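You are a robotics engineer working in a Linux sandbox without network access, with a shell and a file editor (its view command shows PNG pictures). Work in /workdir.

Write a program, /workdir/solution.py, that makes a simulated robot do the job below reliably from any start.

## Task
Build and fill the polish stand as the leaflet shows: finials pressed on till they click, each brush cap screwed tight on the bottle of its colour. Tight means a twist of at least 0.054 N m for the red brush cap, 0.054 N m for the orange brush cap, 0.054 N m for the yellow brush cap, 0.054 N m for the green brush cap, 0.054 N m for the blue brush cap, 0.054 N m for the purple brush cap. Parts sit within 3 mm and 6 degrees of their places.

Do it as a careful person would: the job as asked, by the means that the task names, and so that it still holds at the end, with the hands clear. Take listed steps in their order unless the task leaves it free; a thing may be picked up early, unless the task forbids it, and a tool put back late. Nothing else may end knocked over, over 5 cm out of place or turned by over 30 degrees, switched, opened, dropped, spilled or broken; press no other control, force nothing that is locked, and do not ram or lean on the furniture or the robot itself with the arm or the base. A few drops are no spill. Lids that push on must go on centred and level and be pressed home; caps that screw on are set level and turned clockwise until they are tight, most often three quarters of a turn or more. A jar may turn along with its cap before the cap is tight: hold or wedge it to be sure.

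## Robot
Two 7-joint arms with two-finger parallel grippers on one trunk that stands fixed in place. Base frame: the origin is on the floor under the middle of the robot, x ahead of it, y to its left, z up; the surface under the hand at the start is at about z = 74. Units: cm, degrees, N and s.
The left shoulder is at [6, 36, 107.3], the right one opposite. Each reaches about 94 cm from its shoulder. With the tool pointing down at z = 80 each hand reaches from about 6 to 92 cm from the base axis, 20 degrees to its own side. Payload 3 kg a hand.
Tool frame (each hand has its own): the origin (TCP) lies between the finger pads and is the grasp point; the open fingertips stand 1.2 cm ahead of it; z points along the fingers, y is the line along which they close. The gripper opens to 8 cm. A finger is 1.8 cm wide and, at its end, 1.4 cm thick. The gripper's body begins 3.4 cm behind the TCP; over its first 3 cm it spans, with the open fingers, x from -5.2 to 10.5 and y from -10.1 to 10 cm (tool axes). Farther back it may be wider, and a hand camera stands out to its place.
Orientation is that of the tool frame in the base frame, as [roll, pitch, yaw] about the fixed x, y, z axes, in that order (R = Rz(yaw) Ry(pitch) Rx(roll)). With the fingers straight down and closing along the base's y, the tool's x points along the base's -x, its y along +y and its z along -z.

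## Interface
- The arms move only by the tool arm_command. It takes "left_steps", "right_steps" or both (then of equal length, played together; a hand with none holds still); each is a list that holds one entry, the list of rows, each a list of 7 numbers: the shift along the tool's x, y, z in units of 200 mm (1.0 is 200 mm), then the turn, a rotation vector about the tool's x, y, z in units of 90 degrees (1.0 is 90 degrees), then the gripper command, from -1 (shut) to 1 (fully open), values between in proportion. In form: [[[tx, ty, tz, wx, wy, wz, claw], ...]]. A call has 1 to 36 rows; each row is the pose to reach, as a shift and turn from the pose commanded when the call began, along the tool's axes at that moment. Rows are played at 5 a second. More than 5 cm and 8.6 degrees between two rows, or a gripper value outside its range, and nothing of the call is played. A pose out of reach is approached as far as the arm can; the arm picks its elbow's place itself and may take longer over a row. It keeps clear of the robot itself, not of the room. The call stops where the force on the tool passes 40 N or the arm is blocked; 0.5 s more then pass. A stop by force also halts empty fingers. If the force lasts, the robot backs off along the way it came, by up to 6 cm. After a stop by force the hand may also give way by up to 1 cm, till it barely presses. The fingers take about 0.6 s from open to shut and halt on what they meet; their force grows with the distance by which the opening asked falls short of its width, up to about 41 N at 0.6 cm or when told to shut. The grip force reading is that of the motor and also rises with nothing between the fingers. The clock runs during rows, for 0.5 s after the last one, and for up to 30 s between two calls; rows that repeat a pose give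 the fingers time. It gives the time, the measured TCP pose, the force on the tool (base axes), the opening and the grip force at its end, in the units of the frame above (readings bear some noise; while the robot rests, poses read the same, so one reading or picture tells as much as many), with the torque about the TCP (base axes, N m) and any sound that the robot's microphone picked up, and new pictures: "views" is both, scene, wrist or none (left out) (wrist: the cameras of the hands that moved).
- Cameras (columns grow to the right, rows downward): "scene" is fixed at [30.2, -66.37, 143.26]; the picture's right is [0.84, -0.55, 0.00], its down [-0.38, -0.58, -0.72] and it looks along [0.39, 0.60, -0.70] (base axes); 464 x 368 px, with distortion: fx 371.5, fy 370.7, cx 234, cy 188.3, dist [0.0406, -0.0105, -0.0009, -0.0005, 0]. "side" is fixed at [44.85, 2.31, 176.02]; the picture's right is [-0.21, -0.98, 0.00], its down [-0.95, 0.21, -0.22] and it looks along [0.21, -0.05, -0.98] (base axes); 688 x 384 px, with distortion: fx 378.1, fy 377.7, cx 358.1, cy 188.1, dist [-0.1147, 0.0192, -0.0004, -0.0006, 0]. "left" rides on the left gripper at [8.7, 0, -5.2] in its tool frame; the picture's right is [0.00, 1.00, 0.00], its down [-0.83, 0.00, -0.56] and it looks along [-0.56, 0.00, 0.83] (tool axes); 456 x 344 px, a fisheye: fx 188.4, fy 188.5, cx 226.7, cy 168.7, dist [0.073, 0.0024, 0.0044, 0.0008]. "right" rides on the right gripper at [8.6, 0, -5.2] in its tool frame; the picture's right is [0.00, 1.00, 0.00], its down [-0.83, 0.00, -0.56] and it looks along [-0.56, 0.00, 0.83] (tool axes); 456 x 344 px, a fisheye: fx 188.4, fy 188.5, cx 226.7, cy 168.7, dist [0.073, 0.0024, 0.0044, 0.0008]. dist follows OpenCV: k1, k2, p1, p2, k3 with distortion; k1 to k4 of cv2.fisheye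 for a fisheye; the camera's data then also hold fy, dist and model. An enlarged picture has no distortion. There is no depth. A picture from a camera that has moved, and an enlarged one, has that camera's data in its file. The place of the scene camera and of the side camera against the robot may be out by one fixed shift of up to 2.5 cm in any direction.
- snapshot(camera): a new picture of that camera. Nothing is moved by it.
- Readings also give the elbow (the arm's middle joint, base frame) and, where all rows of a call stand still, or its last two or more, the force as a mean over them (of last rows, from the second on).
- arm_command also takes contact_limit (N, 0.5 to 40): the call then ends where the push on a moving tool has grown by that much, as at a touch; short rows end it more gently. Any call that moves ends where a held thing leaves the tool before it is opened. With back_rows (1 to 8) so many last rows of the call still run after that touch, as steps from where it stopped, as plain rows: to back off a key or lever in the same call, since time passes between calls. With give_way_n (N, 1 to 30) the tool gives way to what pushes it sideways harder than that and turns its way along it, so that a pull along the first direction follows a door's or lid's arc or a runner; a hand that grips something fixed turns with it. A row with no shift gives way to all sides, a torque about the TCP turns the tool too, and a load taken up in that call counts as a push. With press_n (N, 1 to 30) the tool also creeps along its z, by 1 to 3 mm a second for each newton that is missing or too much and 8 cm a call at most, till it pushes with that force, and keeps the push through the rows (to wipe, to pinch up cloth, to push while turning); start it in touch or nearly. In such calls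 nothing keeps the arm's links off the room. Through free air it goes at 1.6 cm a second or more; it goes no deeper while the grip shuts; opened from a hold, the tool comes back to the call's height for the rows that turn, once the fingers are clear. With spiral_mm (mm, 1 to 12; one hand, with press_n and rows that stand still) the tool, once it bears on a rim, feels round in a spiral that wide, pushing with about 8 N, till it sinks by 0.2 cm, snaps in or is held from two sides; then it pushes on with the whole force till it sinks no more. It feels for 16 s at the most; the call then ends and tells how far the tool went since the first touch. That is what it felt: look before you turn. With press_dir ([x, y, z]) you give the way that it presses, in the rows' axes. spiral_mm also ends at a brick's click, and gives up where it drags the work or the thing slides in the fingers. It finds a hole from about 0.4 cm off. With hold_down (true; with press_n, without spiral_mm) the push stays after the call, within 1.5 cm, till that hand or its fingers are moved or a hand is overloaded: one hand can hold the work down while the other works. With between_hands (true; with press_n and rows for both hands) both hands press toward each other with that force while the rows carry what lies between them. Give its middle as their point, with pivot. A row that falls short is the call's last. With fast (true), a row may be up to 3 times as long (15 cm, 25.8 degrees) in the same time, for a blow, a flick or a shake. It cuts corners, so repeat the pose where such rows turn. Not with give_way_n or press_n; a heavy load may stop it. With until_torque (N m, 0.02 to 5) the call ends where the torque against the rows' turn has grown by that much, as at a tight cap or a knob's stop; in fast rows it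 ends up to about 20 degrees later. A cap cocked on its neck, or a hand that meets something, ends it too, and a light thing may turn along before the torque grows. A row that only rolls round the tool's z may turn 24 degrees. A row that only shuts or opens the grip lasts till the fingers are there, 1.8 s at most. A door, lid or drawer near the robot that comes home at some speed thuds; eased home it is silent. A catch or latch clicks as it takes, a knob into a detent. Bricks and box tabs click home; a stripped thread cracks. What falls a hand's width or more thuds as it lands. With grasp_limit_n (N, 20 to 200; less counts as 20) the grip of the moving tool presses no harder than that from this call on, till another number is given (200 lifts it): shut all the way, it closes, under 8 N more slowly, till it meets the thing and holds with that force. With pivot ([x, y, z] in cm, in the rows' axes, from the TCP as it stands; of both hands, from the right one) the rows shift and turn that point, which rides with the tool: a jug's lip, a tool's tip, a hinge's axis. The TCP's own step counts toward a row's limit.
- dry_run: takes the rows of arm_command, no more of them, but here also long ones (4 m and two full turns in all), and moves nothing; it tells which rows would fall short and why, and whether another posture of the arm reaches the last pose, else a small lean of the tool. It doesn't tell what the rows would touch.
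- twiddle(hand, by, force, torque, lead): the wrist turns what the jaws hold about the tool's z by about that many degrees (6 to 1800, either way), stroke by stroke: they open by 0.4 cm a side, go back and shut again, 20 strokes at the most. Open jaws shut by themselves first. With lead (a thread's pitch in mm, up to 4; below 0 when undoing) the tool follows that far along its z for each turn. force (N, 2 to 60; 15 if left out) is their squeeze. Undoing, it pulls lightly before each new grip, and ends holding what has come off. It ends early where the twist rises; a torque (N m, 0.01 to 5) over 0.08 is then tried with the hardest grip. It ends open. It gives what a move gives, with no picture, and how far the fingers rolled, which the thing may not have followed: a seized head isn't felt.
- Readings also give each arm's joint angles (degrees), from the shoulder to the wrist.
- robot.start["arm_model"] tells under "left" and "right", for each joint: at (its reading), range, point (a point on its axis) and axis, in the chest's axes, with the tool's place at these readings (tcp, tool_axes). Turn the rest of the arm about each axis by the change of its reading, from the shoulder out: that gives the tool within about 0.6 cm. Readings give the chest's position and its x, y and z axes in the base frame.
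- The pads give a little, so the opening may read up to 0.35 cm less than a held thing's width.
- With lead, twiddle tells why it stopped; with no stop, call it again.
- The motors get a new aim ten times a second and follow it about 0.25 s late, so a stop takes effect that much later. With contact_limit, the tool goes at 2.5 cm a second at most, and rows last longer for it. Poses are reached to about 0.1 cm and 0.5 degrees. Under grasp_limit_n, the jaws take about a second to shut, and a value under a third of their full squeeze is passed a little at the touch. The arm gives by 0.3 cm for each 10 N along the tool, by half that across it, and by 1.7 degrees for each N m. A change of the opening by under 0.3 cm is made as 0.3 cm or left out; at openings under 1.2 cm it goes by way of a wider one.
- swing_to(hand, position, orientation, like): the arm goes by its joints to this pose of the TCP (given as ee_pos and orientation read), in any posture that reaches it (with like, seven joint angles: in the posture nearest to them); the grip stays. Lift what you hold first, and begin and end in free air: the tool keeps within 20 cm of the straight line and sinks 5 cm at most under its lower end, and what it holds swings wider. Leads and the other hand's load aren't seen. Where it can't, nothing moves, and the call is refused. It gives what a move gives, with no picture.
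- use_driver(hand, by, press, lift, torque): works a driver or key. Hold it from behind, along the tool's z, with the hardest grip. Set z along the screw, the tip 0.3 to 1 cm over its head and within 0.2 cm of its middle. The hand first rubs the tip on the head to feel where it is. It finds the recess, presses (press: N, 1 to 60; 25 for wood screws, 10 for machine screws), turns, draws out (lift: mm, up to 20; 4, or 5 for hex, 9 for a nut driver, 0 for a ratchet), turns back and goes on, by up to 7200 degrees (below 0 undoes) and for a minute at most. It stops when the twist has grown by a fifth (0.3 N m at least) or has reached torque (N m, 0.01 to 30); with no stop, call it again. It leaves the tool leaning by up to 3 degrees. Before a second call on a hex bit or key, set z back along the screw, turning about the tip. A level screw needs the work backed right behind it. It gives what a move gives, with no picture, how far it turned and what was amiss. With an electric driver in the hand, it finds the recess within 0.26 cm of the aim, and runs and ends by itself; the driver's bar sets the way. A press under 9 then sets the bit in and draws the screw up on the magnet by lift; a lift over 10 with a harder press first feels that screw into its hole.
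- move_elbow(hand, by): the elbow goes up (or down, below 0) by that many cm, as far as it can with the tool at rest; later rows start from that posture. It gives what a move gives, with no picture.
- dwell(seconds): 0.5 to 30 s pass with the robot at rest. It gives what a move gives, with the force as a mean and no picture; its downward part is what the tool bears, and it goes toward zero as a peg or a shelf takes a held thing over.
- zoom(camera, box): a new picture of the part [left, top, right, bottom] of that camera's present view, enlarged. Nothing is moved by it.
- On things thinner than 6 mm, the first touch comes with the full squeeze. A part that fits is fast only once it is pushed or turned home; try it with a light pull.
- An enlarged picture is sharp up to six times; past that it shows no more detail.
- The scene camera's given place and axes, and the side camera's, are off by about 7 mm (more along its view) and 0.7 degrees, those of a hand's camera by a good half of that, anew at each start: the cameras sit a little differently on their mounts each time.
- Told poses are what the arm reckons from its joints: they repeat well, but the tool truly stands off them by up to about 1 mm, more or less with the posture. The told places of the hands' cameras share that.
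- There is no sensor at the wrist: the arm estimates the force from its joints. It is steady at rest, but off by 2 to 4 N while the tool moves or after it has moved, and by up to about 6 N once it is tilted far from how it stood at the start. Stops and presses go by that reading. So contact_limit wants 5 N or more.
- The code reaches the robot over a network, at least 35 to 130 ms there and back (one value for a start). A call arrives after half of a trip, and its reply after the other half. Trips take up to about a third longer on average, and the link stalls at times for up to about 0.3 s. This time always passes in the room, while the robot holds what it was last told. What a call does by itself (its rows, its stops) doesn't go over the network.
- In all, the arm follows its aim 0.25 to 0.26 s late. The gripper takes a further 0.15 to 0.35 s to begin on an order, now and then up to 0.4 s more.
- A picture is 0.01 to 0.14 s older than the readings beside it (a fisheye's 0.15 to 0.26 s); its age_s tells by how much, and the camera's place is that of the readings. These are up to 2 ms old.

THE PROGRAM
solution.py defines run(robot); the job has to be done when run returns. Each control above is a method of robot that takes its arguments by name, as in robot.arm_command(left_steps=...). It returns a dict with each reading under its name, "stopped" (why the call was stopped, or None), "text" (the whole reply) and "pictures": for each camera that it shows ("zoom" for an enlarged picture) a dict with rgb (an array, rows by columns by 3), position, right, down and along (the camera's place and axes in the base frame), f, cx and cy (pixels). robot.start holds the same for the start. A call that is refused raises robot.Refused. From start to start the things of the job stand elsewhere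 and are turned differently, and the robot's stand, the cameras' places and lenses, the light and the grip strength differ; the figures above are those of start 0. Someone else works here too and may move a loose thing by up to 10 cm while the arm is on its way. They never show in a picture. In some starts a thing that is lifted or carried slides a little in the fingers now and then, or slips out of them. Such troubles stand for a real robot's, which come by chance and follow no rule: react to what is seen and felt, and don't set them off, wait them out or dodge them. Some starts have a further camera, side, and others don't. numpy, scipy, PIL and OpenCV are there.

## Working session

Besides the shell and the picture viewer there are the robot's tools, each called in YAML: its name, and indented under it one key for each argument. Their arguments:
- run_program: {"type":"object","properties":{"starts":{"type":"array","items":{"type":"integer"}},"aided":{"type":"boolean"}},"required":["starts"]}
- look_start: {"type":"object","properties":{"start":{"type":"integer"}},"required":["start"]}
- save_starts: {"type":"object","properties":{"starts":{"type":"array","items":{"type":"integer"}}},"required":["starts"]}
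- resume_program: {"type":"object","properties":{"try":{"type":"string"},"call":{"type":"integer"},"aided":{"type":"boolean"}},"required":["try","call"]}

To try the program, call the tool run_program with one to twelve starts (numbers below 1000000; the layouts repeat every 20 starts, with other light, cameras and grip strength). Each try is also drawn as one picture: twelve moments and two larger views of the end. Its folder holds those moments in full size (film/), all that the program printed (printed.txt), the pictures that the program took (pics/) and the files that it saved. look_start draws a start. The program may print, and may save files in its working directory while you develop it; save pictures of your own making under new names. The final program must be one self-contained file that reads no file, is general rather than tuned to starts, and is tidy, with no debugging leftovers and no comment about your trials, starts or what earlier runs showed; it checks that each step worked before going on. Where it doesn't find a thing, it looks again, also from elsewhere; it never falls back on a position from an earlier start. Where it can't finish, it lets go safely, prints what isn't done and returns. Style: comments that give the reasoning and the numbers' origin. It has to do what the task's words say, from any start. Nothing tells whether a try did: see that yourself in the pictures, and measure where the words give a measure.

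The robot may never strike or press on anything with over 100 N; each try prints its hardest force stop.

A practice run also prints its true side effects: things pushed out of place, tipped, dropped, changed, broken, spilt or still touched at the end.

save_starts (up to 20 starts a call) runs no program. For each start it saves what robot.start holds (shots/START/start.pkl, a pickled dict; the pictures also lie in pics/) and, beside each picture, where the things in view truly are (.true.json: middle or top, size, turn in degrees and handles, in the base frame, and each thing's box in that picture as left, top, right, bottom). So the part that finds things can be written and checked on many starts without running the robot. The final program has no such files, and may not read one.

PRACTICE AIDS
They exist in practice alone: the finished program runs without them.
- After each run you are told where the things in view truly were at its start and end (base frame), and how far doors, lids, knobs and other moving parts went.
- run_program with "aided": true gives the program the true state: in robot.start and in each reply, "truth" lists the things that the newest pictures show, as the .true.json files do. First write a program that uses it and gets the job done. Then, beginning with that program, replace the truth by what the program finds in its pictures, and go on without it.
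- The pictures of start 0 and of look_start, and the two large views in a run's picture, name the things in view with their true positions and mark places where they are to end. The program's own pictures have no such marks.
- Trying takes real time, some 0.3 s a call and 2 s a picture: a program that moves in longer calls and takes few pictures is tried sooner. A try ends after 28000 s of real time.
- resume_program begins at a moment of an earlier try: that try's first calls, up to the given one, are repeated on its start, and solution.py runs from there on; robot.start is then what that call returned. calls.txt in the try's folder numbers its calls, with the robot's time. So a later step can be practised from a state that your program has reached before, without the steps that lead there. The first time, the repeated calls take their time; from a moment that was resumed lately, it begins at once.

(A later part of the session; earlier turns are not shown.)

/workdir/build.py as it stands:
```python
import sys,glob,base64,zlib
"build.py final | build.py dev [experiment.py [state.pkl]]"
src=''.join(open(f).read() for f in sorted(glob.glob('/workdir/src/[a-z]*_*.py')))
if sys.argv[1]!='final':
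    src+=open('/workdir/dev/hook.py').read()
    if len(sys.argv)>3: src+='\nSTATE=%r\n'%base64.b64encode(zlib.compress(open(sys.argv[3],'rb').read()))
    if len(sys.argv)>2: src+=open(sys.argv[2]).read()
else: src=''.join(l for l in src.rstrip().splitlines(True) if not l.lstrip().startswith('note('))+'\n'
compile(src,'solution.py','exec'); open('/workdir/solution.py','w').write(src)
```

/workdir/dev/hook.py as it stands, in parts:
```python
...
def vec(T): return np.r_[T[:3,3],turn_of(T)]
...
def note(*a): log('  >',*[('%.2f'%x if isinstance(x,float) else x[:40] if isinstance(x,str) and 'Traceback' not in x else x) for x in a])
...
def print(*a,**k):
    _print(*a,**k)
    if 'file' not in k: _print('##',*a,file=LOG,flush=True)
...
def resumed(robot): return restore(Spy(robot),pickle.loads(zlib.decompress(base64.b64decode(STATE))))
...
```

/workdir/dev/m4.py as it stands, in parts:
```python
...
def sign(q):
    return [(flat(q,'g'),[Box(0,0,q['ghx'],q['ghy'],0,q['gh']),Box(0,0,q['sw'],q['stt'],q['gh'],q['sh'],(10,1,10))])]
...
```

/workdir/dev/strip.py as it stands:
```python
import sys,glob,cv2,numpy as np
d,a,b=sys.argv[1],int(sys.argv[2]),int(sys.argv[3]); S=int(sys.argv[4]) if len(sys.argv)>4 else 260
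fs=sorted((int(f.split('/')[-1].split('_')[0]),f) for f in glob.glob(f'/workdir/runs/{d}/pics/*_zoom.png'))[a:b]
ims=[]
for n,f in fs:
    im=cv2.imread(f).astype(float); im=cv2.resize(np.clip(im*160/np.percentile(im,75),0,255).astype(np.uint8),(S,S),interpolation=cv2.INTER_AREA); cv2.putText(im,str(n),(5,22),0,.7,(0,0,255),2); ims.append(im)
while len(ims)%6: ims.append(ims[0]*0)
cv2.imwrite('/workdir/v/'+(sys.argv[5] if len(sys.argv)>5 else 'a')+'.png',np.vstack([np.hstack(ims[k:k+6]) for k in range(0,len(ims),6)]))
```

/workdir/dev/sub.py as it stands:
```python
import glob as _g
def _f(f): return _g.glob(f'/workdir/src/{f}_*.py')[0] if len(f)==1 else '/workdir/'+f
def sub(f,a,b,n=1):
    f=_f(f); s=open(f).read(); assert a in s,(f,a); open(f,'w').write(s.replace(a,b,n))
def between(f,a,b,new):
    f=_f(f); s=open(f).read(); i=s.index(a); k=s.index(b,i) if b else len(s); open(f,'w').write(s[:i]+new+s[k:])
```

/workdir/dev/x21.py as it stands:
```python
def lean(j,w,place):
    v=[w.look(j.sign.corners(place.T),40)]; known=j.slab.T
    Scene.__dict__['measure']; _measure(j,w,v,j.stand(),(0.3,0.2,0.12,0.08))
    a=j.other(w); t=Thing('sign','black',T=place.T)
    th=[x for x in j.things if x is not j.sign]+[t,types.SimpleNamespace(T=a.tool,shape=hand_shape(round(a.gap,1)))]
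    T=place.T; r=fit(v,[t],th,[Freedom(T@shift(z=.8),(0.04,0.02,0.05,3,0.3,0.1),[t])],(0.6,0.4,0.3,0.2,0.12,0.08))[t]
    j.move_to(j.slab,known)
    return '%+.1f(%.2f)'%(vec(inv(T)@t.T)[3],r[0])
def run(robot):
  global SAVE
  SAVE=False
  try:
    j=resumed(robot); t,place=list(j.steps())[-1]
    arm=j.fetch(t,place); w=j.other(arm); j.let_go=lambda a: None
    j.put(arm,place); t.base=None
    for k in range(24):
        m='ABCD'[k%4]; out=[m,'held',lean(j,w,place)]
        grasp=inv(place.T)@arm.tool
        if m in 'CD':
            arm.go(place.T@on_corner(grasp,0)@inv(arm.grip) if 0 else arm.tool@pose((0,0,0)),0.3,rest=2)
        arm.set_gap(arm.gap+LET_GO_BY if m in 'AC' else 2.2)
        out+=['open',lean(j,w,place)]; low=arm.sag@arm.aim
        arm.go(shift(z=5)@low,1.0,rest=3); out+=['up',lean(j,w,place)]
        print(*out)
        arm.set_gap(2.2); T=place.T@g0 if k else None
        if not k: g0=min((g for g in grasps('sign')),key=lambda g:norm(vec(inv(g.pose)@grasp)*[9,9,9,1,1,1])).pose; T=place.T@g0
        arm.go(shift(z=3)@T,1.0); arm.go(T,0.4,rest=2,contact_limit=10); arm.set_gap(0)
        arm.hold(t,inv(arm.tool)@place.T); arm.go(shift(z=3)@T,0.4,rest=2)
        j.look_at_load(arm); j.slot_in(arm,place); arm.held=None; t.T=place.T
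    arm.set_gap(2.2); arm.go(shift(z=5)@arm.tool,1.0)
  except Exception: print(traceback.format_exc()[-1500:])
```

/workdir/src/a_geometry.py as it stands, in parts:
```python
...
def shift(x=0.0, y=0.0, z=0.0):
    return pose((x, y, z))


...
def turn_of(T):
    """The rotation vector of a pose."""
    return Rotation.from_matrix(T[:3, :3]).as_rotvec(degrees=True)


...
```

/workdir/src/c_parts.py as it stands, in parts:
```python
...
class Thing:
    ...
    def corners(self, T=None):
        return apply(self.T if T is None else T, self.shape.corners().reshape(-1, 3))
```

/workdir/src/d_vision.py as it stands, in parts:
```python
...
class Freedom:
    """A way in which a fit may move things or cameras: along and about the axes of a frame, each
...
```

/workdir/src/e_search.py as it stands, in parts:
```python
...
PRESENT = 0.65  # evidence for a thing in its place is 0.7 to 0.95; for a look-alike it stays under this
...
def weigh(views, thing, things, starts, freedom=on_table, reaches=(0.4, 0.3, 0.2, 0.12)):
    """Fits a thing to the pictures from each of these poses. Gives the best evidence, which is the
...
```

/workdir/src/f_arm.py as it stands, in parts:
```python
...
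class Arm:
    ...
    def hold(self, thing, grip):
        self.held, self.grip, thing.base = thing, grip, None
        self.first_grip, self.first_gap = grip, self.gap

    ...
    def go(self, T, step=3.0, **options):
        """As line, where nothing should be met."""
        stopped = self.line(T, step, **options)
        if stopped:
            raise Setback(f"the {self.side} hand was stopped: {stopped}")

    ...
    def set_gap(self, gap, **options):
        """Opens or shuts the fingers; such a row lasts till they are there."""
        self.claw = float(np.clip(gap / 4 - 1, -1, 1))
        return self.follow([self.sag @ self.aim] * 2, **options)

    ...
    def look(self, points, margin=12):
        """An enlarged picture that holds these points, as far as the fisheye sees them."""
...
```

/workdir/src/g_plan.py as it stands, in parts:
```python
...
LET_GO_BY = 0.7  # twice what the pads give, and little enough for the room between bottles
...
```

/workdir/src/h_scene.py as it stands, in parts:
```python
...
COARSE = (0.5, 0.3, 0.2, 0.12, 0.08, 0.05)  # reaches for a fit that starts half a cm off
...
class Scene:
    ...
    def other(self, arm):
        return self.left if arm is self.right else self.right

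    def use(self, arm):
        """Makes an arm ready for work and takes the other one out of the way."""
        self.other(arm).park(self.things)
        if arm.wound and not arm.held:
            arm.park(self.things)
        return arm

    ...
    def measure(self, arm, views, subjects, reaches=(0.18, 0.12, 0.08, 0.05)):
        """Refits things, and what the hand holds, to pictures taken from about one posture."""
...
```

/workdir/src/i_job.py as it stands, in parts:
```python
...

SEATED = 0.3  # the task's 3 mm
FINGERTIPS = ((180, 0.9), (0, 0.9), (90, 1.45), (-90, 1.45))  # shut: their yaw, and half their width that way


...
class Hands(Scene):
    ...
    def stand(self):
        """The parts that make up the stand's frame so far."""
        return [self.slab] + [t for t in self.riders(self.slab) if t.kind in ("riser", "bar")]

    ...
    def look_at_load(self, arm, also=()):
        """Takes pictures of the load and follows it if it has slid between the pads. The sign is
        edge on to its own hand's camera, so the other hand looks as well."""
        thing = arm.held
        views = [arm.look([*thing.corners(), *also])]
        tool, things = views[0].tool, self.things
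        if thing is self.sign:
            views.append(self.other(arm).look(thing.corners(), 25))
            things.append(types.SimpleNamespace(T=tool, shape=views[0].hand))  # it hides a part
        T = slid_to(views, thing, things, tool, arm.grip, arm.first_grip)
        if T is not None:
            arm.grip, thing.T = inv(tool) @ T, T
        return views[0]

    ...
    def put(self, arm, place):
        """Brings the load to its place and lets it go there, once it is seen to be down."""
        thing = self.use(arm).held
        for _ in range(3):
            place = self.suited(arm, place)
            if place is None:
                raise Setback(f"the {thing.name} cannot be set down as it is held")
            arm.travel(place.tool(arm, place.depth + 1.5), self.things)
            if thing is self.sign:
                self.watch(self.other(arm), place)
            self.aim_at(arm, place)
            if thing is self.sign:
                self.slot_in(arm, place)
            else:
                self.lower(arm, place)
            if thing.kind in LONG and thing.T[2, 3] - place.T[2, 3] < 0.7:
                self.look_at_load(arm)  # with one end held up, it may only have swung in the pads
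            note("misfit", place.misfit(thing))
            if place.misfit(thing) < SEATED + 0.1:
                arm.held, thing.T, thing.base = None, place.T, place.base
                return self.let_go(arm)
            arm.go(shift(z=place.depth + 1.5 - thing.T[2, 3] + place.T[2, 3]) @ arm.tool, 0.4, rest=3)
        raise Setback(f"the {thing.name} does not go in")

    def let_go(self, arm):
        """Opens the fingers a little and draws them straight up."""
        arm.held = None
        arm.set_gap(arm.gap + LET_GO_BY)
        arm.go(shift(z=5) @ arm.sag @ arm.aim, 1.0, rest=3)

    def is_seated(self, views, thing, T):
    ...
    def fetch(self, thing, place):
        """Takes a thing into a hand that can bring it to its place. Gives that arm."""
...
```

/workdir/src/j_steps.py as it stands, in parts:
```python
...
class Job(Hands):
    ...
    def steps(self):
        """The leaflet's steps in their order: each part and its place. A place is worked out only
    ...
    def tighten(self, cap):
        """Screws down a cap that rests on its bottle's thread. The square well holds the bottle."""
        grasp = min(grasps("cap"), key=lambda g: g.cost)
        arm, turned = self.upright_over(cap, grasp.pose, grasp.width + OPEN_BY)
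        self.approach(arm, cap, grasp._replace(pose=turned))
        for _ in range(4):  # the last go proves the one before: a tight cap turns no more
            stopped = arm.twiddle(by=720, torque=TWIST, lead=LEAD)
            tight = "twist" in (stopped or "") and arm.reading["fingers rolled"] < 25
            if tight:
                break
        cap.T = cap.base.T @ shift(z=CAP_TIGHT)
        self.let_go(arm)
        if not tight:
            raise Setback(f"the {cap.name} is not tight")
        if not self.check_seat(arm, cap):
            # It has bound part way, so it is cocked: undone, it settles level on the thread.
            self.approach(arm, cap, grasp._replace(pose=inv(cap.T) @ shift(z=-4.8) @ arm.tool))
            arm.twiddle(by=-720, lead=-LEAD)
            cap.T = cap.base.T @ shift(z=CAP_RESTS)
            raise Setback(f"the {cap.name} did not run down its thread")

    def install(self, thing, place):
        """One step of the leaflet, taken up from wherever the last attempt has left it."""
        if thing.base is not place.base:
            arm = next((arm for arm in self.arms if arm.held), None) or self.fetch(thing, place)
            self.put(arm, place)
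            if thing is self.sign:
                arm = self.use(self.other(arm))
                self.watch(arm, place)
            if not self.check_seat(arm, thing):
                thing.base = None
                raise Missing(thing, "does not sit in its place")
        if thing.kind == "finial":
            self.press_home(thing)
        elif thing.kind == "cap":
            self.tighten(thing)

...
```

```bash
cd /workdir; cp final_045.py solution.py; tail -62 runs/051_start211/log.txt | cut -c1-190 | head -50; python3 dev/strip.py 051_start211 19 31 260
```

```text
88 1605 r  8  [73.91, -26.0, 91.01] [-179.9, 67.9, -90.2] F [-3.8, 2.2, 0.0] g 0.38 24.0 
89 1607 r  4  [73.92, -25.5, 91.03] [-179.9, 65.3, -90.2] F [-1.8, 0.5, -1.0] g 0.38 23.9 
90 1608 r  4  [73.91, -25.01, 91.08] [-179.9, 63.3, -90.3] F [-3.4, -1.6, -0.3] g 0.38 23.5 
91 1610 r  4  [73.92, -24.47, 91.05] [-179.9, 61.2, -90.5] F [-4.5, 1.1, -0.3] g 0.38 23.1 
92 1611 r  4  [73.89, -23.97, 91.01] [-179.8, 59.4, -90.3] F [-3.4, -0.6, 0.2] g 0.38 23.9 
93 1612 r  3  [73.94, -23.59, 90.99] [-179.9, 57.9, -90.4] F [-3.7, -0.5, 0.8] g 0.38 24.2 
  > level [ 0.6   0.06  0.49  0.06 -2.2  -0.09]
94 1615 r  8 {'contact_limit': 10} [73.89, -23.61, 90.3] [-179.7, 58.1, -90.3] F [-2.4, -2.1, 2.8] g 0.38 24.0 
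  > down [ 0.57  0.05 -0.18  0.16 -2.   -0.16]
96 1616 r  2  [73.88, -23.63, 90.21] [-179.6, 58.0, -90.3] F [-0.4, -1.0, 1.2] g 0.78 0.0 
98 1619 r  8  [73.87, -23.58, 95.2] [-179.6, 58.1, -90.3] F [-3.4, 0.1, 0.4] g 0.78 0.1 
## E held -0.7(0.90) 0.78 open -0.5(0.92) up -0.5(0.99)
100 1621 r  2  [73.86, -23.58, 95.2] [-179.6, 58.1, -90.3] F [-3.6, 0.2, 0.3] g 2.17 0.1 
101 1622 r  3  [73.96, -23.55, 93.21] [179.9, 60.1, -90.5] F [-3.1, -1.1, -0.1] g 2.17 0.1 
102 1624 r  10 {'contact_limit': 10} [73.98, -23.55, 90.26] [179.9, 60.1, -90.5] F [-2.3, -1.4, 1.7] g 2.17 0.2 
103 1626 r  2  [73.97, -23.55, 90.27] [179.8, 60.1, -90.7] F [-2.8, -1.4, 1.5] g 0.38 24.0 
104 1628 r  10  [73.96, -23.61, 93.25] [179.9, 59.9, -90.5] F [-2.7, -1.3, -0.8] g 0.38 24.2 
  > in hand 0.90 125.00
107 1631 r  7  [74.01, -24.66, 92.46] [-179.8, 67.0, -90.3] F [-3.4, -0.2, -0.7] g 0.38 23.9 
108 1633 r  13 {'contact_limit': 8} [74.05, -24.67, 91.83] [-179.9, 67.0, -90.3] F [-3.1, 0.0, 1.7] g 0.38 23.9 stopped in row 10 (right hand): TOUCH
  > peck 0 [-0.06  0.11  0.76  0.12 -0.1   0.15]
109 1635 r  5  [73.84, -24.59, 92.44] [179.1, 67.1, -91.3] F [-3.3, 0.6, -0.2] g 0.38 23.9 
110 1638 r  13 {'contact_limit': 8} [73.89, -24.62, 91.83] [179.0, 67.2, -91.4] F [-2.6, 0.2, 1.5] g 0.38 23.8 stopped in row 10 (right hand): TOUCH
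  > peck -0.07 [-0.16 -0.08  0.78 -0.29  0.1   0.01]
111 1639 r  5  [73.97, -24.69, 92.42] [-179.2, 67.2, -89.7] F [-2.4, -0.1, -0.3] g 0.38 24.5 
112 1642 r  13 {'contact_limit': 8} [74.0, -24.73, 91.83] [-179.3, 67.2, -89.8] F [-2.6, 0.5, 1.9] g 0.38 23.6 stopped in row 9 (right hand): TOUCH
  > peck 0.07 [-0.05  0.05  0.79  0.36  0.1   0.13]
113 1643 r  5  [73.85, -24.63, 92.39] [179.5, 67.2, -91.0] F [-1.6, -0.7, 0.2] g 0.38 23.9 
114 1646 r  13 {'contact_limit': 8} [73.82, -24.63, 91.77] [179.6, 67.2, -90.9] F [-1.9, -1.1, 0.1] g 0.38 23.9 stopped in row 10 (right hand): TOUCH
  > peck -0.14 [-0.14 -0.02  0.72 -0.05  0.1  -0.01]
115 1648 r  5  [74.1, -24.63, 92.51] [179.5, 67.0, -91.0] F [-2.3, -0.3, -0.5] g 0.38 24.0 
116 1650 r  13 {'contact_limit': 8} [74.13, -24.6, 91.83] [179.5, 67.0, -91.0] F [-3.7, 0.3, 1.8] g 0.38 24.1 stopped in row 11 (right hand): TOUCH
  > peck 0.14 [-0.13  0.    0.76 -0.09 -0.1  -0.03]
117 1652 r  5  [73.72, -24.69, 92.41] [179.5, 67.0, -91.0] F [-2.1, 0.3, -1.1] g 0.38 23.7 
118 1655 r  13 {'contact_limit': 8} [73.8, -24.73, 91.81] [179.4, 67.1, -91.1] F [-2.9, -1.1, 0.7] g 0.38 24.2 stopped in row 10 (right hand): TOUCH
  > peck -0.21 [-0.02  0.02  0.76 -0.13  0.   -0.04]
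119 1656 r  5  [74.08, -24.67, 92.44] [179.5, 67.0, -91.0] F [-3.6, -0.5, -0.9] g 0.38 24.3 
120 1659 r  13 {'contact_limit': 8} [74.11, -24.65, 91.82] [179.4, 67.0, -91.1] F [-3.9, -0.8, 1.2] g 0.38 23.8 stopped in row 9 (right hand): TOUCH
  > peck 0.21 [-0.08 -0.09  0.75 -0.13 -0.1  -0.04]
122 1660 r  2  [74.11, -24.66, 91.82] [179.4, 67.1, -91.1] F [-3.8, -0.9, 1.0] g 0.78 0.0 
124 1663 r  8  [74.08, -24.63, 96.8] [179.4, 67.1, -91.1] F [-3.5, -0.1, 0.2] g 0.78 0.1 
## F held +1.0(0.29) 0.78 open -0.8(0.73) up +0.6(0.28)
126 1665 r  2  [74.08, -24.62, 96.79] [179.4, 67.1, -91.1] F [-3.4, 0.0, 0.4] g 2.17 0.0 
127 1666 r  5  [73.88, -23.6, 93.23] [-179.3, 60.3, -89.9] F [-2.9, 0.7, 1.0] g 2.17 0.0 
128 1669 r  10 {'contact_limit': 10} [73.93, -23.54, 90.24] [-179.8, 59.8, -90.3] F [-3.5, 0.2, 0.3] g 2.17 0.0 
129 1671 r  2  [73.93, -23.54, 90.24] [-179.8, 59.8, -90.3] F [-3.4, 0.1, 0.1] g 0.0 18.7 
130 1673 r  10  [73.92, -23.6, 93.24] [-179.8, 59.8, -90.3] F [-2.9, -0.4, 0.1] g 0.0 18.5 
## Traceback (most recent call last):
  File "solution.py", line 2137, in run
    arm.hold(t,inv(arm.tool)@place.T); arm.go(shift(z=3)@T,0.4,rest=2)
```

View /workdir/v/a.png

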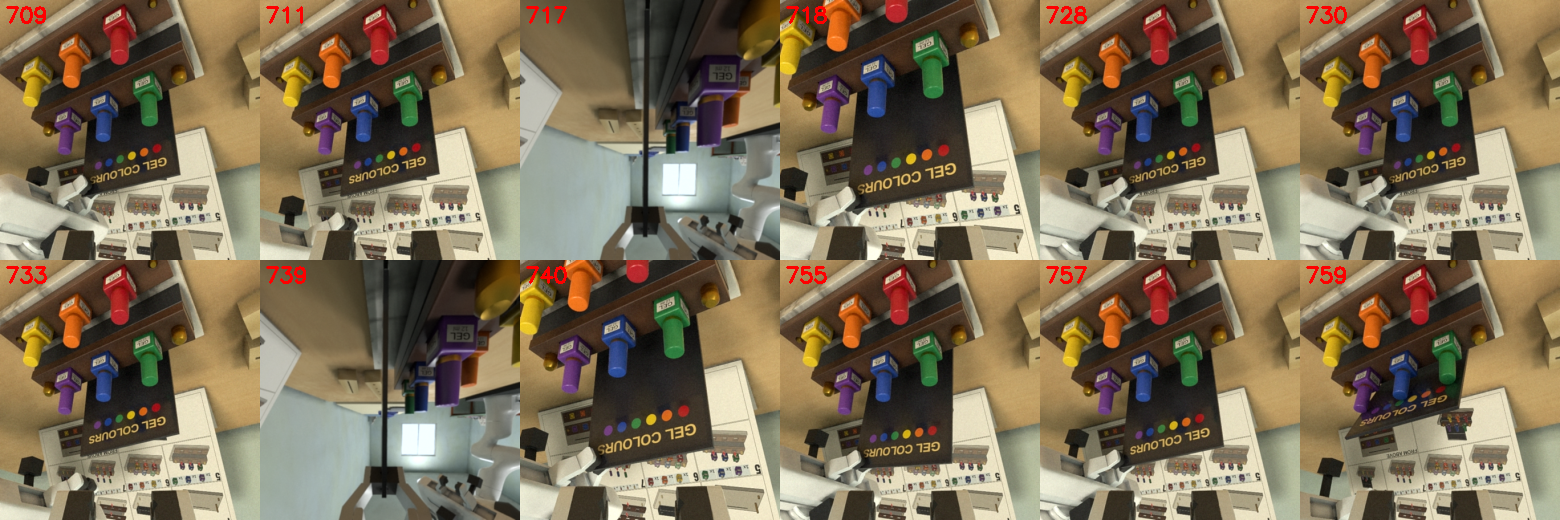

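```bash
cd /workdir && python3 - <<'EOF'
exec(open('/workdir/dev/sub.py').read())
sub('i','''                arm.held, thing.T, thing.base = None, place.T, place.base
                return self.let_go(arm)
''','''                arm.held, thing.T, thing.base = None, place.T, place.base
                # The sign tips against its slot's rim unless the pads stay close as they leave it.
                return self.let_go(arm, 0.35 if thing is self.sign else LET_GO_BY)
''')
sub('i','''    def let_go(self, arm):
        """Opens the fingers a little and draws them straight up."""
        arm.held = None
        arm.set_gap(arm.gap + LET_GO_BY)
''','''    def let_go(self, arm, by=LET_GO_BY):
        """Opens the fingers a little and draws them straight up."""
        arm.held = None
        arm.set_gap(arm.gap + by)
''')
s=open('dev/x21.py').read()
s=s[:s.index('def run(robot)')]+'''def run(robot):
  global SAVE
  SAVE=False
  try:
    j=resumed(robot); t,place=list(j.steps())[-1]
    arm=j.fetch(t,place); w=j.other(arm); grasp=inv(arm.first_grip)
    for k in range(12):
        j.put(arm,place); print(k,arm.side,arm.gap,lean(j,w,place),'%.0f'%time.process_time())
        if k==11: break
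        T=place.T@grasp; arm.set_gap(2.2)
        arm.go(shift(z=3)@T,1.0); arm.go(T,0.4,rest=2,contact_limit=10); arm.set_gap(0)
        arm.hold(t,inv(arm.tool)@place.T); arm.go(shift(z=3)@T,0.4,rest=2)
  except Exception: print(traceback.format_exc()[-1500:])
'''
open('dev/x23.py','w').write(s)
EOF
python3 build.py dev dev/x23.py runs/044_start204/st_17.pkl
```

```text
(no output)
```

resume_program:
  try: "044_start204"
  call: 568

```text
start 204: the program ran to its end; ended at 2023 s after 347 calls; force stops 0; side effects: none; picture: runs/052_start204/film.png
truly, at the start (base frame, cm): marble slab middle [65.7, -17.2, 78.0], turned -97.0 degrees; riser block middle [75.3, -48.2, 75.7], turned -86.0 degrees; well bar middle [49.1, -43.1, 74.7], turned -78.0 degrees; well bar middle [61.6, -47.9, 74.7], turned -71.0 degrees; colour sign middle [83.6, 6.9, 82.6], turned -86.0 degrees; red polish bottle middle [53.7, 8.4, 76.3], turned -105.0 degrees; orange polish bottle middle [59.6, 2.6, 76.3], turned -73.0 degrees; yellow polish bottle middle [64.1, 10.0, 76.3], turned -86.0 degrees; green polish bottle middle [48.0, 8.5, 76.3], turned -110.0 degrees; blue polish bottle middle [59.8, 8.4, 76.3], turned -85.0 degrees; purple polish bottle middle [65.5, 5.0, 76.3], turned -110.0 degrees; brass finial middle [69.1, -33.2, 74.9], turned -122.0 degrees; brass finial middle [76.9, -33.3, 74.9], turned -79.0 degrees; red brush cap middle [75.3, 15.5, 77.8], turned -95.0 degrees; orange brush cap middle [74.2, 3.0, 77.8], turned -95.0 degrees; yellow brush cap middle [76.0, 23.9, 77.8], turned -95.0 degrees
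truly, at the end (base frame, cm): marble slab middle [65.7, -17.2, 78.0], turned -97.0 degrees; riser block middle [66.9, -17.3, 77.9], turned -97.0 degrees; well bar middle [60.8, -16.6, 76.9], turned -97.0 degrees; well bar middle [66.9, -17.3, 80.3], turned -97.0 degrees; colour sign middle [71.9, -18.0, 82.8], turned -97.0 degrees; red polish bottle middle [61.5, -10.6, 78.5], turned 173.0 degrees; orange polish bottle middle [60.8, -16.6, 78.5], turned 173.0 degrees; yellow polish bottle middle [60.0, -22.5, 78.5], turned -99.0 degrees; green polish bottle middle [67.7, -11.4, 81.9], turned 173.0 degrees; blue polish bottle middle [66.9, -17.3, 81.9], turned -98.0 degrees; purple polish bottle middle [66.2, -23.3, 81.9], turned -8.0 degrees; brass finial middle [68.1, -7.6, 82.0], turned -114.0 degrees; brass finial middle [65.7, -27.0, 82.0], turned -56.0 degrees; red brush cap middle [61.5, -10.6, 80.2], turned 62.0 degrees; orange brush cap middle [60.8, -16.6, 80.2], turned 94.0 degrees; yellow brush cap middle [60.0, -22.5, 80.2], turned 76.0 degrees
0 left 0.74 -0.1(1.00) 10
1 left 0.7 -0.3(1.00) 21
2 left 0.74 -0.4(1.00) 22
3 left 0.74 -0.3(1.00) 28
4 left 0.74 -1.2(1.00) 35
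5 left 0.74 +1.1(1.00) 40
6 left 0.66 -1.9(1.00) 47
7 left 0.74 +0.7(1.00) 54
8 left 0.74 +0.7(1.00) 60
9 left 0.74 -0.2(1.00) 71
10 left 0.74 -0.2(1.00) 78
11 left 0.74 -0.2(1.00) 84
```

```bash
cd /workdir; grep -c peck runs/052_start204/log.txt; python3 build.py dev dev/x23.py runs/044_start211/st_17.pkl
```

```text
15
```

resume_program:
  try: "044_start211"
  call: 573

```text
start 211: the program ran to its end; ended at 2149 s after 393 calls; force stops 0; side effects: none; picture: runs/053_start211/film.png
truly, at the start (base frame, cm): marble slab middle [67.7, -17.2, 78.0], turned -91.0 degrees; riser block middle [82.0, -40.7, 75.7], turned -86.0 degrees; well bar middle [46.9, -40.5, 74.7], turned -123.0 degrees; well bar middle [68.3, -44.7, 74.7], turned -100.0 degrees; colour sign middle [84.7, 7.1, 82.6], turned -98.0 degrees; red polish bottle middle [54.2, 10.6, 76.3], turned -86.0 degrees; orange polish bottle middle [48.6, -1.0, 76.3], turned -95.0 degrees; yellow polish bottle middle [67.2, 16.9, 76.3], turned -86.0 degrees; green polish bottle middle [60.9, 13.2, 76.3], turned -102.0 degrees; blue polish bottle middle [55.6, 2.6, 76.3], turned -115.0 degrees; purple polish bottle middle [64.7, 3.9, 76.3], turned -91.0 degrees; brass finial middle [78.9, -15.4, 74.9], turned -117.0 degrees; brass finial middle [82.4, -25.6, 74.9], turned -96.0 degrees; red brush cap middle [74.7, 14.4, 77.8], turned -82.0 degrees; orange brush cap middle [76.4, 1.9, 77.8], turned -82.0 degrees; yellow brush cap middle [73.5, 22.7, 77.8], turned -82.0 degrees
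truly, at the end (base frame, cm): marble slab middle [67.7, -17.2, 78.0], turned -91.0 degrees; riser block middle [69.0, -17.2, 77.9], turned -91.0 degrees; well bar middle [62.7, -17.2, 76.9], turned -91.0 degrees; well bar middle [68.9, -17.2, 80.3], turned -91.0 degrees; colour sign middle [74.1, -17.3, 82.8], turned -91.0 degrees; red polish bottle middle [62.8, -11.2, 78.5], turned 179.0 degrees; orange polish bottle middle [62.7, -17.1, 78.5], turned 179.0 degrees; yellow polish bottle middle [62.6, -23.2, 78.5], turned -90.0 degrees; green polish bottle middle [69.0, -11.2, 81.9], turned -91.0 degrees; blue polish bottle middle [68.9, -17.2, 81.9], turned -93.0 degrees; purple polish bottle middle [68.9, -23.2, 81.9], turned -91.0 degrees; brass finial middle [68.8, -27.0, 82.0], turned 153.0 degrees; brass finial middle [69.0, -7.4, 82.0], turned -62.0 degrees; red brush cap middle [62.8, -11.2, 80.2], turned 66.0 degrees; orange brush cap middle [62.7, -17.1, 80.2], turned 82.0 degrees; yellow brush cap middle [62.6, -23.2, 80.2], turned 128.0 degrees
0 right 0.78 -0.4(0.97) 4
1 right 0.78 +0.5(0.97) 11
2 right 0.78 -0.2(0.97) 17
3 right 0.78 -0.3(0.97) 24
4 right 0.78 -1.5(0.99) 31
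5 right 0.78 -0.3(0.97) 44
6 right 0.64 -0.4(0.97) 58
7 right 0.75 -0.4(0.94) 64
8 right 0.78 -0.3(0.96) 70
9 right 0.78 -0.4(0.96) 72
10 right 0.78 -0.3(0.99) 83
11 right 0.78 -1.9(1.00) 96
```

```bash
cd /workdir && python3 - <<'EOF'
exec(open('/workdir/dev/sub.py').read())
sub('i','''                # The sign tips against its slot's rim unless the pads stay close as they leave it.
                return self.let_go(arm, 0.35 if thing is self.sign else LET_GO_BY)
''','''                return self.let_go(arm)
''')
sub('i','def let_go(self, arm, by=LET_GO_BY):','def let_go(self, arm):')
sub('i','arm.set_gap(arm.gap + by)','arm.set_gap(arm.gap + LET_GO_BY)')
sub('j','''    def install(self, thing, place):''','''    def straighten(self, arm, place):
        """The slot's play lets the sign tip by up to 2 degrees as it is let go, which takes its
        middle nearly 0.3 off. If the other hand sees that, it is gripped upright and let go anew."""
        def tipping(trial):
            return Freedom(place.T @ shift(z=place.depth / 2), (0.04, 0.02, 0.05, 3, 0.3, 0.1), [trial])

        watcher, holding = self.other(arm), shift(z=-DRAW_UP) @ arm.sag @ arm.aim
        for _ in range(4):
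            views = [watcher.look(self.sign.corners(), 40)]
            self.measure(watcher, views, self.stand(), COARSE[1:5])
            evidence, T = weigh(views, self.sign, self.things, [place.T], tipping, COARSE[:5])
            note("lean", evidence, vec(inv(place.T) @ T))
            if evidence < PRESENT or abs(turn_of(inv(place.T) @ T)[0]) < 1.3:
                break
            arm.set_gap(2.2)  # its top is up to 0.55 off
            arm.go(holding, 0.4, rest=2, contact_limit=10)
            arm.set_gap(0)
            self.let_go(arm)

    def install(self, thing, place):''')
sub('j','''            if thing is self.sign:
                arm = self.use(self.other(arm))
''','''            if thing is self.sign:
                self.straighten(arm, place)
                arm = self.use(self.other(arm))
''')
sub('j','''shift(z=-4.8) @ arm.tool''','''shift(z=0.2 - DRAW_UP) @ arm.tool''')
sub('i','''        arm.go(shift(z=5) @ arm.sag @ arm.aim, 1.0, rest=3)
''','''        arm.go(shift(z=DRAW_UP) @ arm.sag @ arm.aim, 1.0, rest=3)
''')
sub('i','''SEATED = 0.3  # the task's 3 mm
''','''SEATED = 0.3  # the task's 3 mm
DRAW_UP = 5.0  # after letting go; that takes the fingers over the top of any part
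''')
s=open('dev/x23.py').read()
s=s.replace("j.put(arm,place); print(k,arm.side,arm.gap,lean(j,w,place),'%.0f'%time.process_time())","j.put(arm,place); a=lean(j,w,place); n=NC[0]; j.straighten(arm,place); print(k,a,'->',lean(j,w,place),'calls',NC[0]-n)")
open('dev/x24.py','w').write(s)
EOF
grep -n "def turn_of" -A4 src/a_geometry.py; python3 build.py dev dev/x24.py runs/044_start211/st_17.pkl
```

```text
47:def turn_of(T):
48-    """The rotation vector of a pose."""
49-    return Rotation.from_matrix(T[:3, :3]).as_rotvec(degrees=True)
50-
51-
```

resume_program:
  try: "044_start211"
  call: 573

```text
start 211: the program ran to its end; ended at 2131 s after 401 calls; force stops 0; side effects: none; picture: runs/054_start211/film.png
truly, at the start (base frame, cm): marble slab middle [67.7, -17.2, 78.0], turned -91.0 degrees; riser block middle [82.0, -40.7, 75.7], turned -86.0 degrees; well bar middle [46.9, -40.5, 74.7], turned -123.0 degrees; well bar middle [68.3, -44.7, 74.7], turned -100.0 degrees; colour sign middle [84.7, 7.1, 82.6], turned -98.0 degrees; red polish bottle middle [54.2, 10.6, 76.3], turned -86.0 degrees; orange polish bottle middle [48.6, -1.0, 76.3], turned -95.0 degrees; yellow polish bottle middle [67.2, 16.9, 76.3], turned -86.0 degrees; green polish bottle middle [60.9, 13.2, 76.3], turned -102.0 degrees; blue polish bottle middle [55.6, 2.6, 76.3], turned -115.0 degrees; purple polish bottle middle [64.7, 3.9, 76.3], turned -91.0 degrees; brass finial middle [78.9, -15.4, 74.9], turned -117.0 degrees; brass finial middle [82.4, -25.6, 74.9], turned -96.0 degrees; red brush cap middle [74.7, 14.4, 77.8], turned -82.0 degrees; orange brush cap middle [76.4, 1.9, 77.8], turned -82.0 degrees; yellow brush cap middle [73.5, 22.7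, 77.8], turned -82.0 degrees
truly, at the end (base frame, cm): marble slab middle [67.7, -17.2, 78.0], turned -91.0 degrees; riser block middle [69.0, -17.2, 77.9], turned -91.0 degrees; well bar middle [62.7, -17.2, 76.9], turned -91.0 degrees; well bar middle [68.9, -17.2, 80.3], turned -91.0 degrees; colour sign middle [73.9, -17.3, 82.8], turned -91.0 degrees; red polish bottle middle [62.8, -11.2, 78.5], turned 179.0 degrees; orange polish bottle middle [62.7, -17.1, 78.5], turned 179.0 degrees; yellow polish bottle middle [62.6, -23.2, 78.5], turned -90.0 degrees; green polish bottle middle [69.0, -11.2, 81.9], turned -91.0 degrees; blue polish bottle middle [68.9, -17.2, 81.9], turned -93.0 degrees; purple polish bottle middle [68.8, -23.2, 81.9], turned -91.0 degrees; brass finial middle [68.8, -27.0, 82.0], turned 153.0 degrees; brass finial middle [69.0, -7.4, 82.0], turned -62.0 degrees; red brush cap middle [62.8, -11.2, 80.2], turned 66.0 degrees; orange brush cap middle [62.7, -17.1, 80.2], turned 82.0 degrees; yellow brush cap middle [62.6, -23.2, 80.2], turned 128.0 degrees
0 -0.4(0.97) -> -0.5(0.99) calls 2
1 +1.1(0.98) -> +1.1(0.97) calls 2
2 -0.4(0.97) -> -0.4(0.99) calls 2
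3 -0.4(0.97) -> -0.4(0.97) calls 2
4 -0.4(0.95) -> -0.5(0.94) calls 2
5 -0.4(0.96) -> -0.5(0.97) calls 2
6 -1.4(0.96) -> -0.5(0.97) calls 8
7 -0.5(0.97) -> -0.5(0.99) calls 2
8 +0.6(0.98) -> +0.6(0.98) calls 2
9 -1.3(0.96) -> +0.4(0.98) calls 8
10 -0.4(0.97) -> -0.5(0.99) calls 2
11 -0.5(0.97) -> -0.5(0.99) calls 2
```

```bash
cd /workdir; cp final_045.py solution.py; grep -E "> lean|^##" runs/054_start211/log.txt; grep -c peck runs/05[234]_*/log.txt
```

```text
  > lean 0.95 [ 0.02  0.   -0.02 -0.47  0.16  0.09]
## 0 -0.4(0.97) -> -0.5(0.99) calls 2
  > lean 0.97 [ 0.02  0.02 -0.01  1.16  0.17  0.08]
## 1 +1.1(0.98) -> +1.1(0.97) calls 2
  > lean 0.95 [ 0.    0.   -0.03 -0.42  0.17  0.05]
## 2 -0.4(0.97) -> -0.4(0.99) calls 2
  > lean 0.93 [ 0.02  0.   -0.01 -0.41  0.15  0.06]
## 3 -0.4(0.97) -> -0.4(0.97) calls 2
  > lean 0.95 [ 0.02  0.   -0.02 -0.4   0.16  0.07]
## 4 -0.4(0.95) -> -0.5(0.94) calls 2
  > lean 0.96 [ 0.01  0.   -0.02 -0.48  0.15  0.08]
## 5 -0.4(0.96) -> -0.5(0.97) calls 2
  > lean 0.96 [ 0.   -0.01 -0.03 -1.42  0.18  0.09]
  > lean 0.97 [ 0.    0.   -0.03 -0.48  0.17  0.07]
## 6 -1.4(0.96) -> -0.5(0.97) calls 8
  > lean 0.97 [-0.01  0.01 -0.02 -0.44  0.17  0.06]
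## 7 -0.5(0.97) -> -0.5(0.99) calls 2
  > lean 0.97 [ 0.03  0.02 -0.02  0.62  0.17  0.08]
## 8 +0.6(0.98) -> +0.6(0.98) calls 2
  > lean 0.96 [ 0.01 -0.01 -0.02 -1.31  0.17  0.07]
  > lean 0.97 [ 0.02  0.01 -0.03  0.38  0.15  0.07]
## 9 -1.3(0.96) -> +0.4(0.98) calls 8
  > lean 0.95 [ 0.03 -0.   -0.02 -0.42  0.18  0.06]
## 10 -0.4(0.97) -> -0.5(0.99) calls 2
  > lean 0.97 [ 0.01  0.   -0.02 -0.39  0.16  0.06]
## 11 -0.5(0.97) -> -0.5(0.99) calls 2
runs/052_start204/log.txt:15
runs/053_start211/log.txt:21
runs/054_start211/log.txt:13
```

```bash
cd /workdir && python3 build.py final && cp solution.py final_055.py && diff final_045.py solution.py; awk 'length>115' solution.py | wc -l; grep -nE "note\(|traceback|open\(|pickle" solution.py; python3 -c "import solution; print('ok')"
```

```text
298a299
>     shape.bare(lambda x, y, z: z < 0.5)  # a gold band
670c671
<             evidence = (support + (share * sight).sum() / sight.sum()) / 2
---
>             evidence = max(0.02, (support + (share * sight).sum() / sight.sum()) / 2)
1075,1078c1076,1081
<         """Steep grasps, so far off the axis that the fingertips clear what the thing lies on. In a
<         tight spot it is taken by top and foot, or just by its upper side."""
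<         for z, tilt, sign in itertools.product(heights, (35, 45, 55, 65, 90), (-1, 1)):
<             tip = 0.8 * math.sin(math.radians(tilt)) + 0.9 * math.cos(math.radians(tilt))
---
>         """Steep grasps, so far off the axis that the fingertips clear what the thing lies on; those
>         past 90 degrees are for laying it down if it stands on its head. In a tight spot it is taken
>         by top and foot, or just by its upper side."""
>         steep = [*itertools.product(heights, (35, 45, 55, 65, 90)), (0.6, 141), (0.6, 146), (1.1, 141)]
>         for (z, tilt), sign in itertools.product(steep, (-1, 1)):
>             tip = 0.8 * math.sin(math.radians(tilt)) + 0.9 * abs(math.cos(math.radians(tilt)))
1206a1210
>             scores[thing.corners(T)[:, 2].min() + shifts[:, 2] < TABLE - 0.9] = -1  # sunk into the table
1225c1229
<     best = (PRESENT, None)
---
>     best = (PRESENT - 0.15, None)  # from afar this is only a lead; a close look has to bear it out
1405,1406c1409,1426
<         """Finds a thing anew in these pictures, and with it all that it stands on or carries.
<         Tells whether it was found."""
---
>         """Finds a thing anew in these pictures. Tells whether it was found."""
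>         if self.riders(self.root(thing)):
>             if self.relocate_pile(views, thing):
>                 return True
>             if thing.kind != "cap":  # only a cap, with just its thin stem in a hole, comes off easily
>                 return False
>         T = None if thing.kind == "cap" else seek_standing(views, thing, self.things)
>         if thing.kind in SMALL:
>             T = seek_fallen(views, thing, self.things) if T is None else T
>             T = None if T is None else self.inspect(thing, apply(T, thing.shape.centres[0]))
>         if T is None or (thing.base and T[2, 2] > 0.95):  # upright, it is still in its hole
>             return False
>         thing.T, thing.base = T, None
>         return True
> 
>     def relocate_pile(self, views, thing):
>         """Finds a thing anew together with all that it stands on or carries. Tells whether they were
>         found."""
1409,1416d1428
<         if len(group) == 1:
<             T = None if thing.kind == "cap" else seek_standing(views, thing, self.things)
<             if thing.kind in SMALL:
<                 T = seek_fallen(views, thing, self.things) if T is None else T
<                 T = None if T is None else self.inspect(thing, apply(T, thing.shape.centres[0]))
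<             thing.T = thing.T if T is None else T
<             return T is not None
< 
1456a1469
> DRAW_UP = 5.0  # after letting go; that takes the fingers over the top of any part
1491c1504
<         if evidence < PRESENT:
---
>         if 0 < evidence < PRESENT:  # if it is hidden, the fingers' gap will tell
1648c1661
<         arm.go(shift(z=5) @ arm.sag @ arm.aim, 1.0, rest=3)
---
>         arm.go(shift(z=DRAW_UP) @ arm.sag @ arm.aim, 1.0, rest=3)
1888c1901
<             self.approach(arm, cap, grasp._replace(pose=inv(cap.T) @ shift(z=-4.8) @ arm.tool))
---
>             self.approach(arm, cap, grasp._replace(pose=inv(cap.T) @ shift(z=0.2 - DRAW_UP) @ arm.tool))
1892a1906,1923
>     def straighten(self, arm, place):
>         """The slot's play lets the sign tip by up to 2 degrees as it is let go, which takes its
>         middle nearly 0.3 off. If the other hand sees that, it is gripped upright and let go anew."""
>         def tipping(trial):
>             return Freedom(place.T @ shift(z=place.depth / 2), (0.04, 0.02, 0.05, 3, 0.3, 0.1), [trial])
> 
>         watcher, holding = self.other(arm), shift(z=-DRAW_UP) @ arm.sag @ arm.aim
>         for _ in range(4):
>             views = [watcher.look(self.sign.corners(), 40)]
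>             self.measure(watcher, views, self.stand(), COARSE[1:5])
>             evidence, T = weigh(views, self.sign, self.things, [place.T], tipping, COARSE[:5])
>             if evidence < PRESENT or abs(turn_of(inv(place.T) @ T)[0]) < 1.3:
>                 break
>             arm.set_gap(2.2)  # its top is up to 0.55 off
>             arm.go(holding, 0.4, rest=2, contact_limit=10)
>             arm.set_gap(0)
>             self.let_go(arm)
> 
1898a1930
>                 self.straighten(arm, place)
0
ok
```

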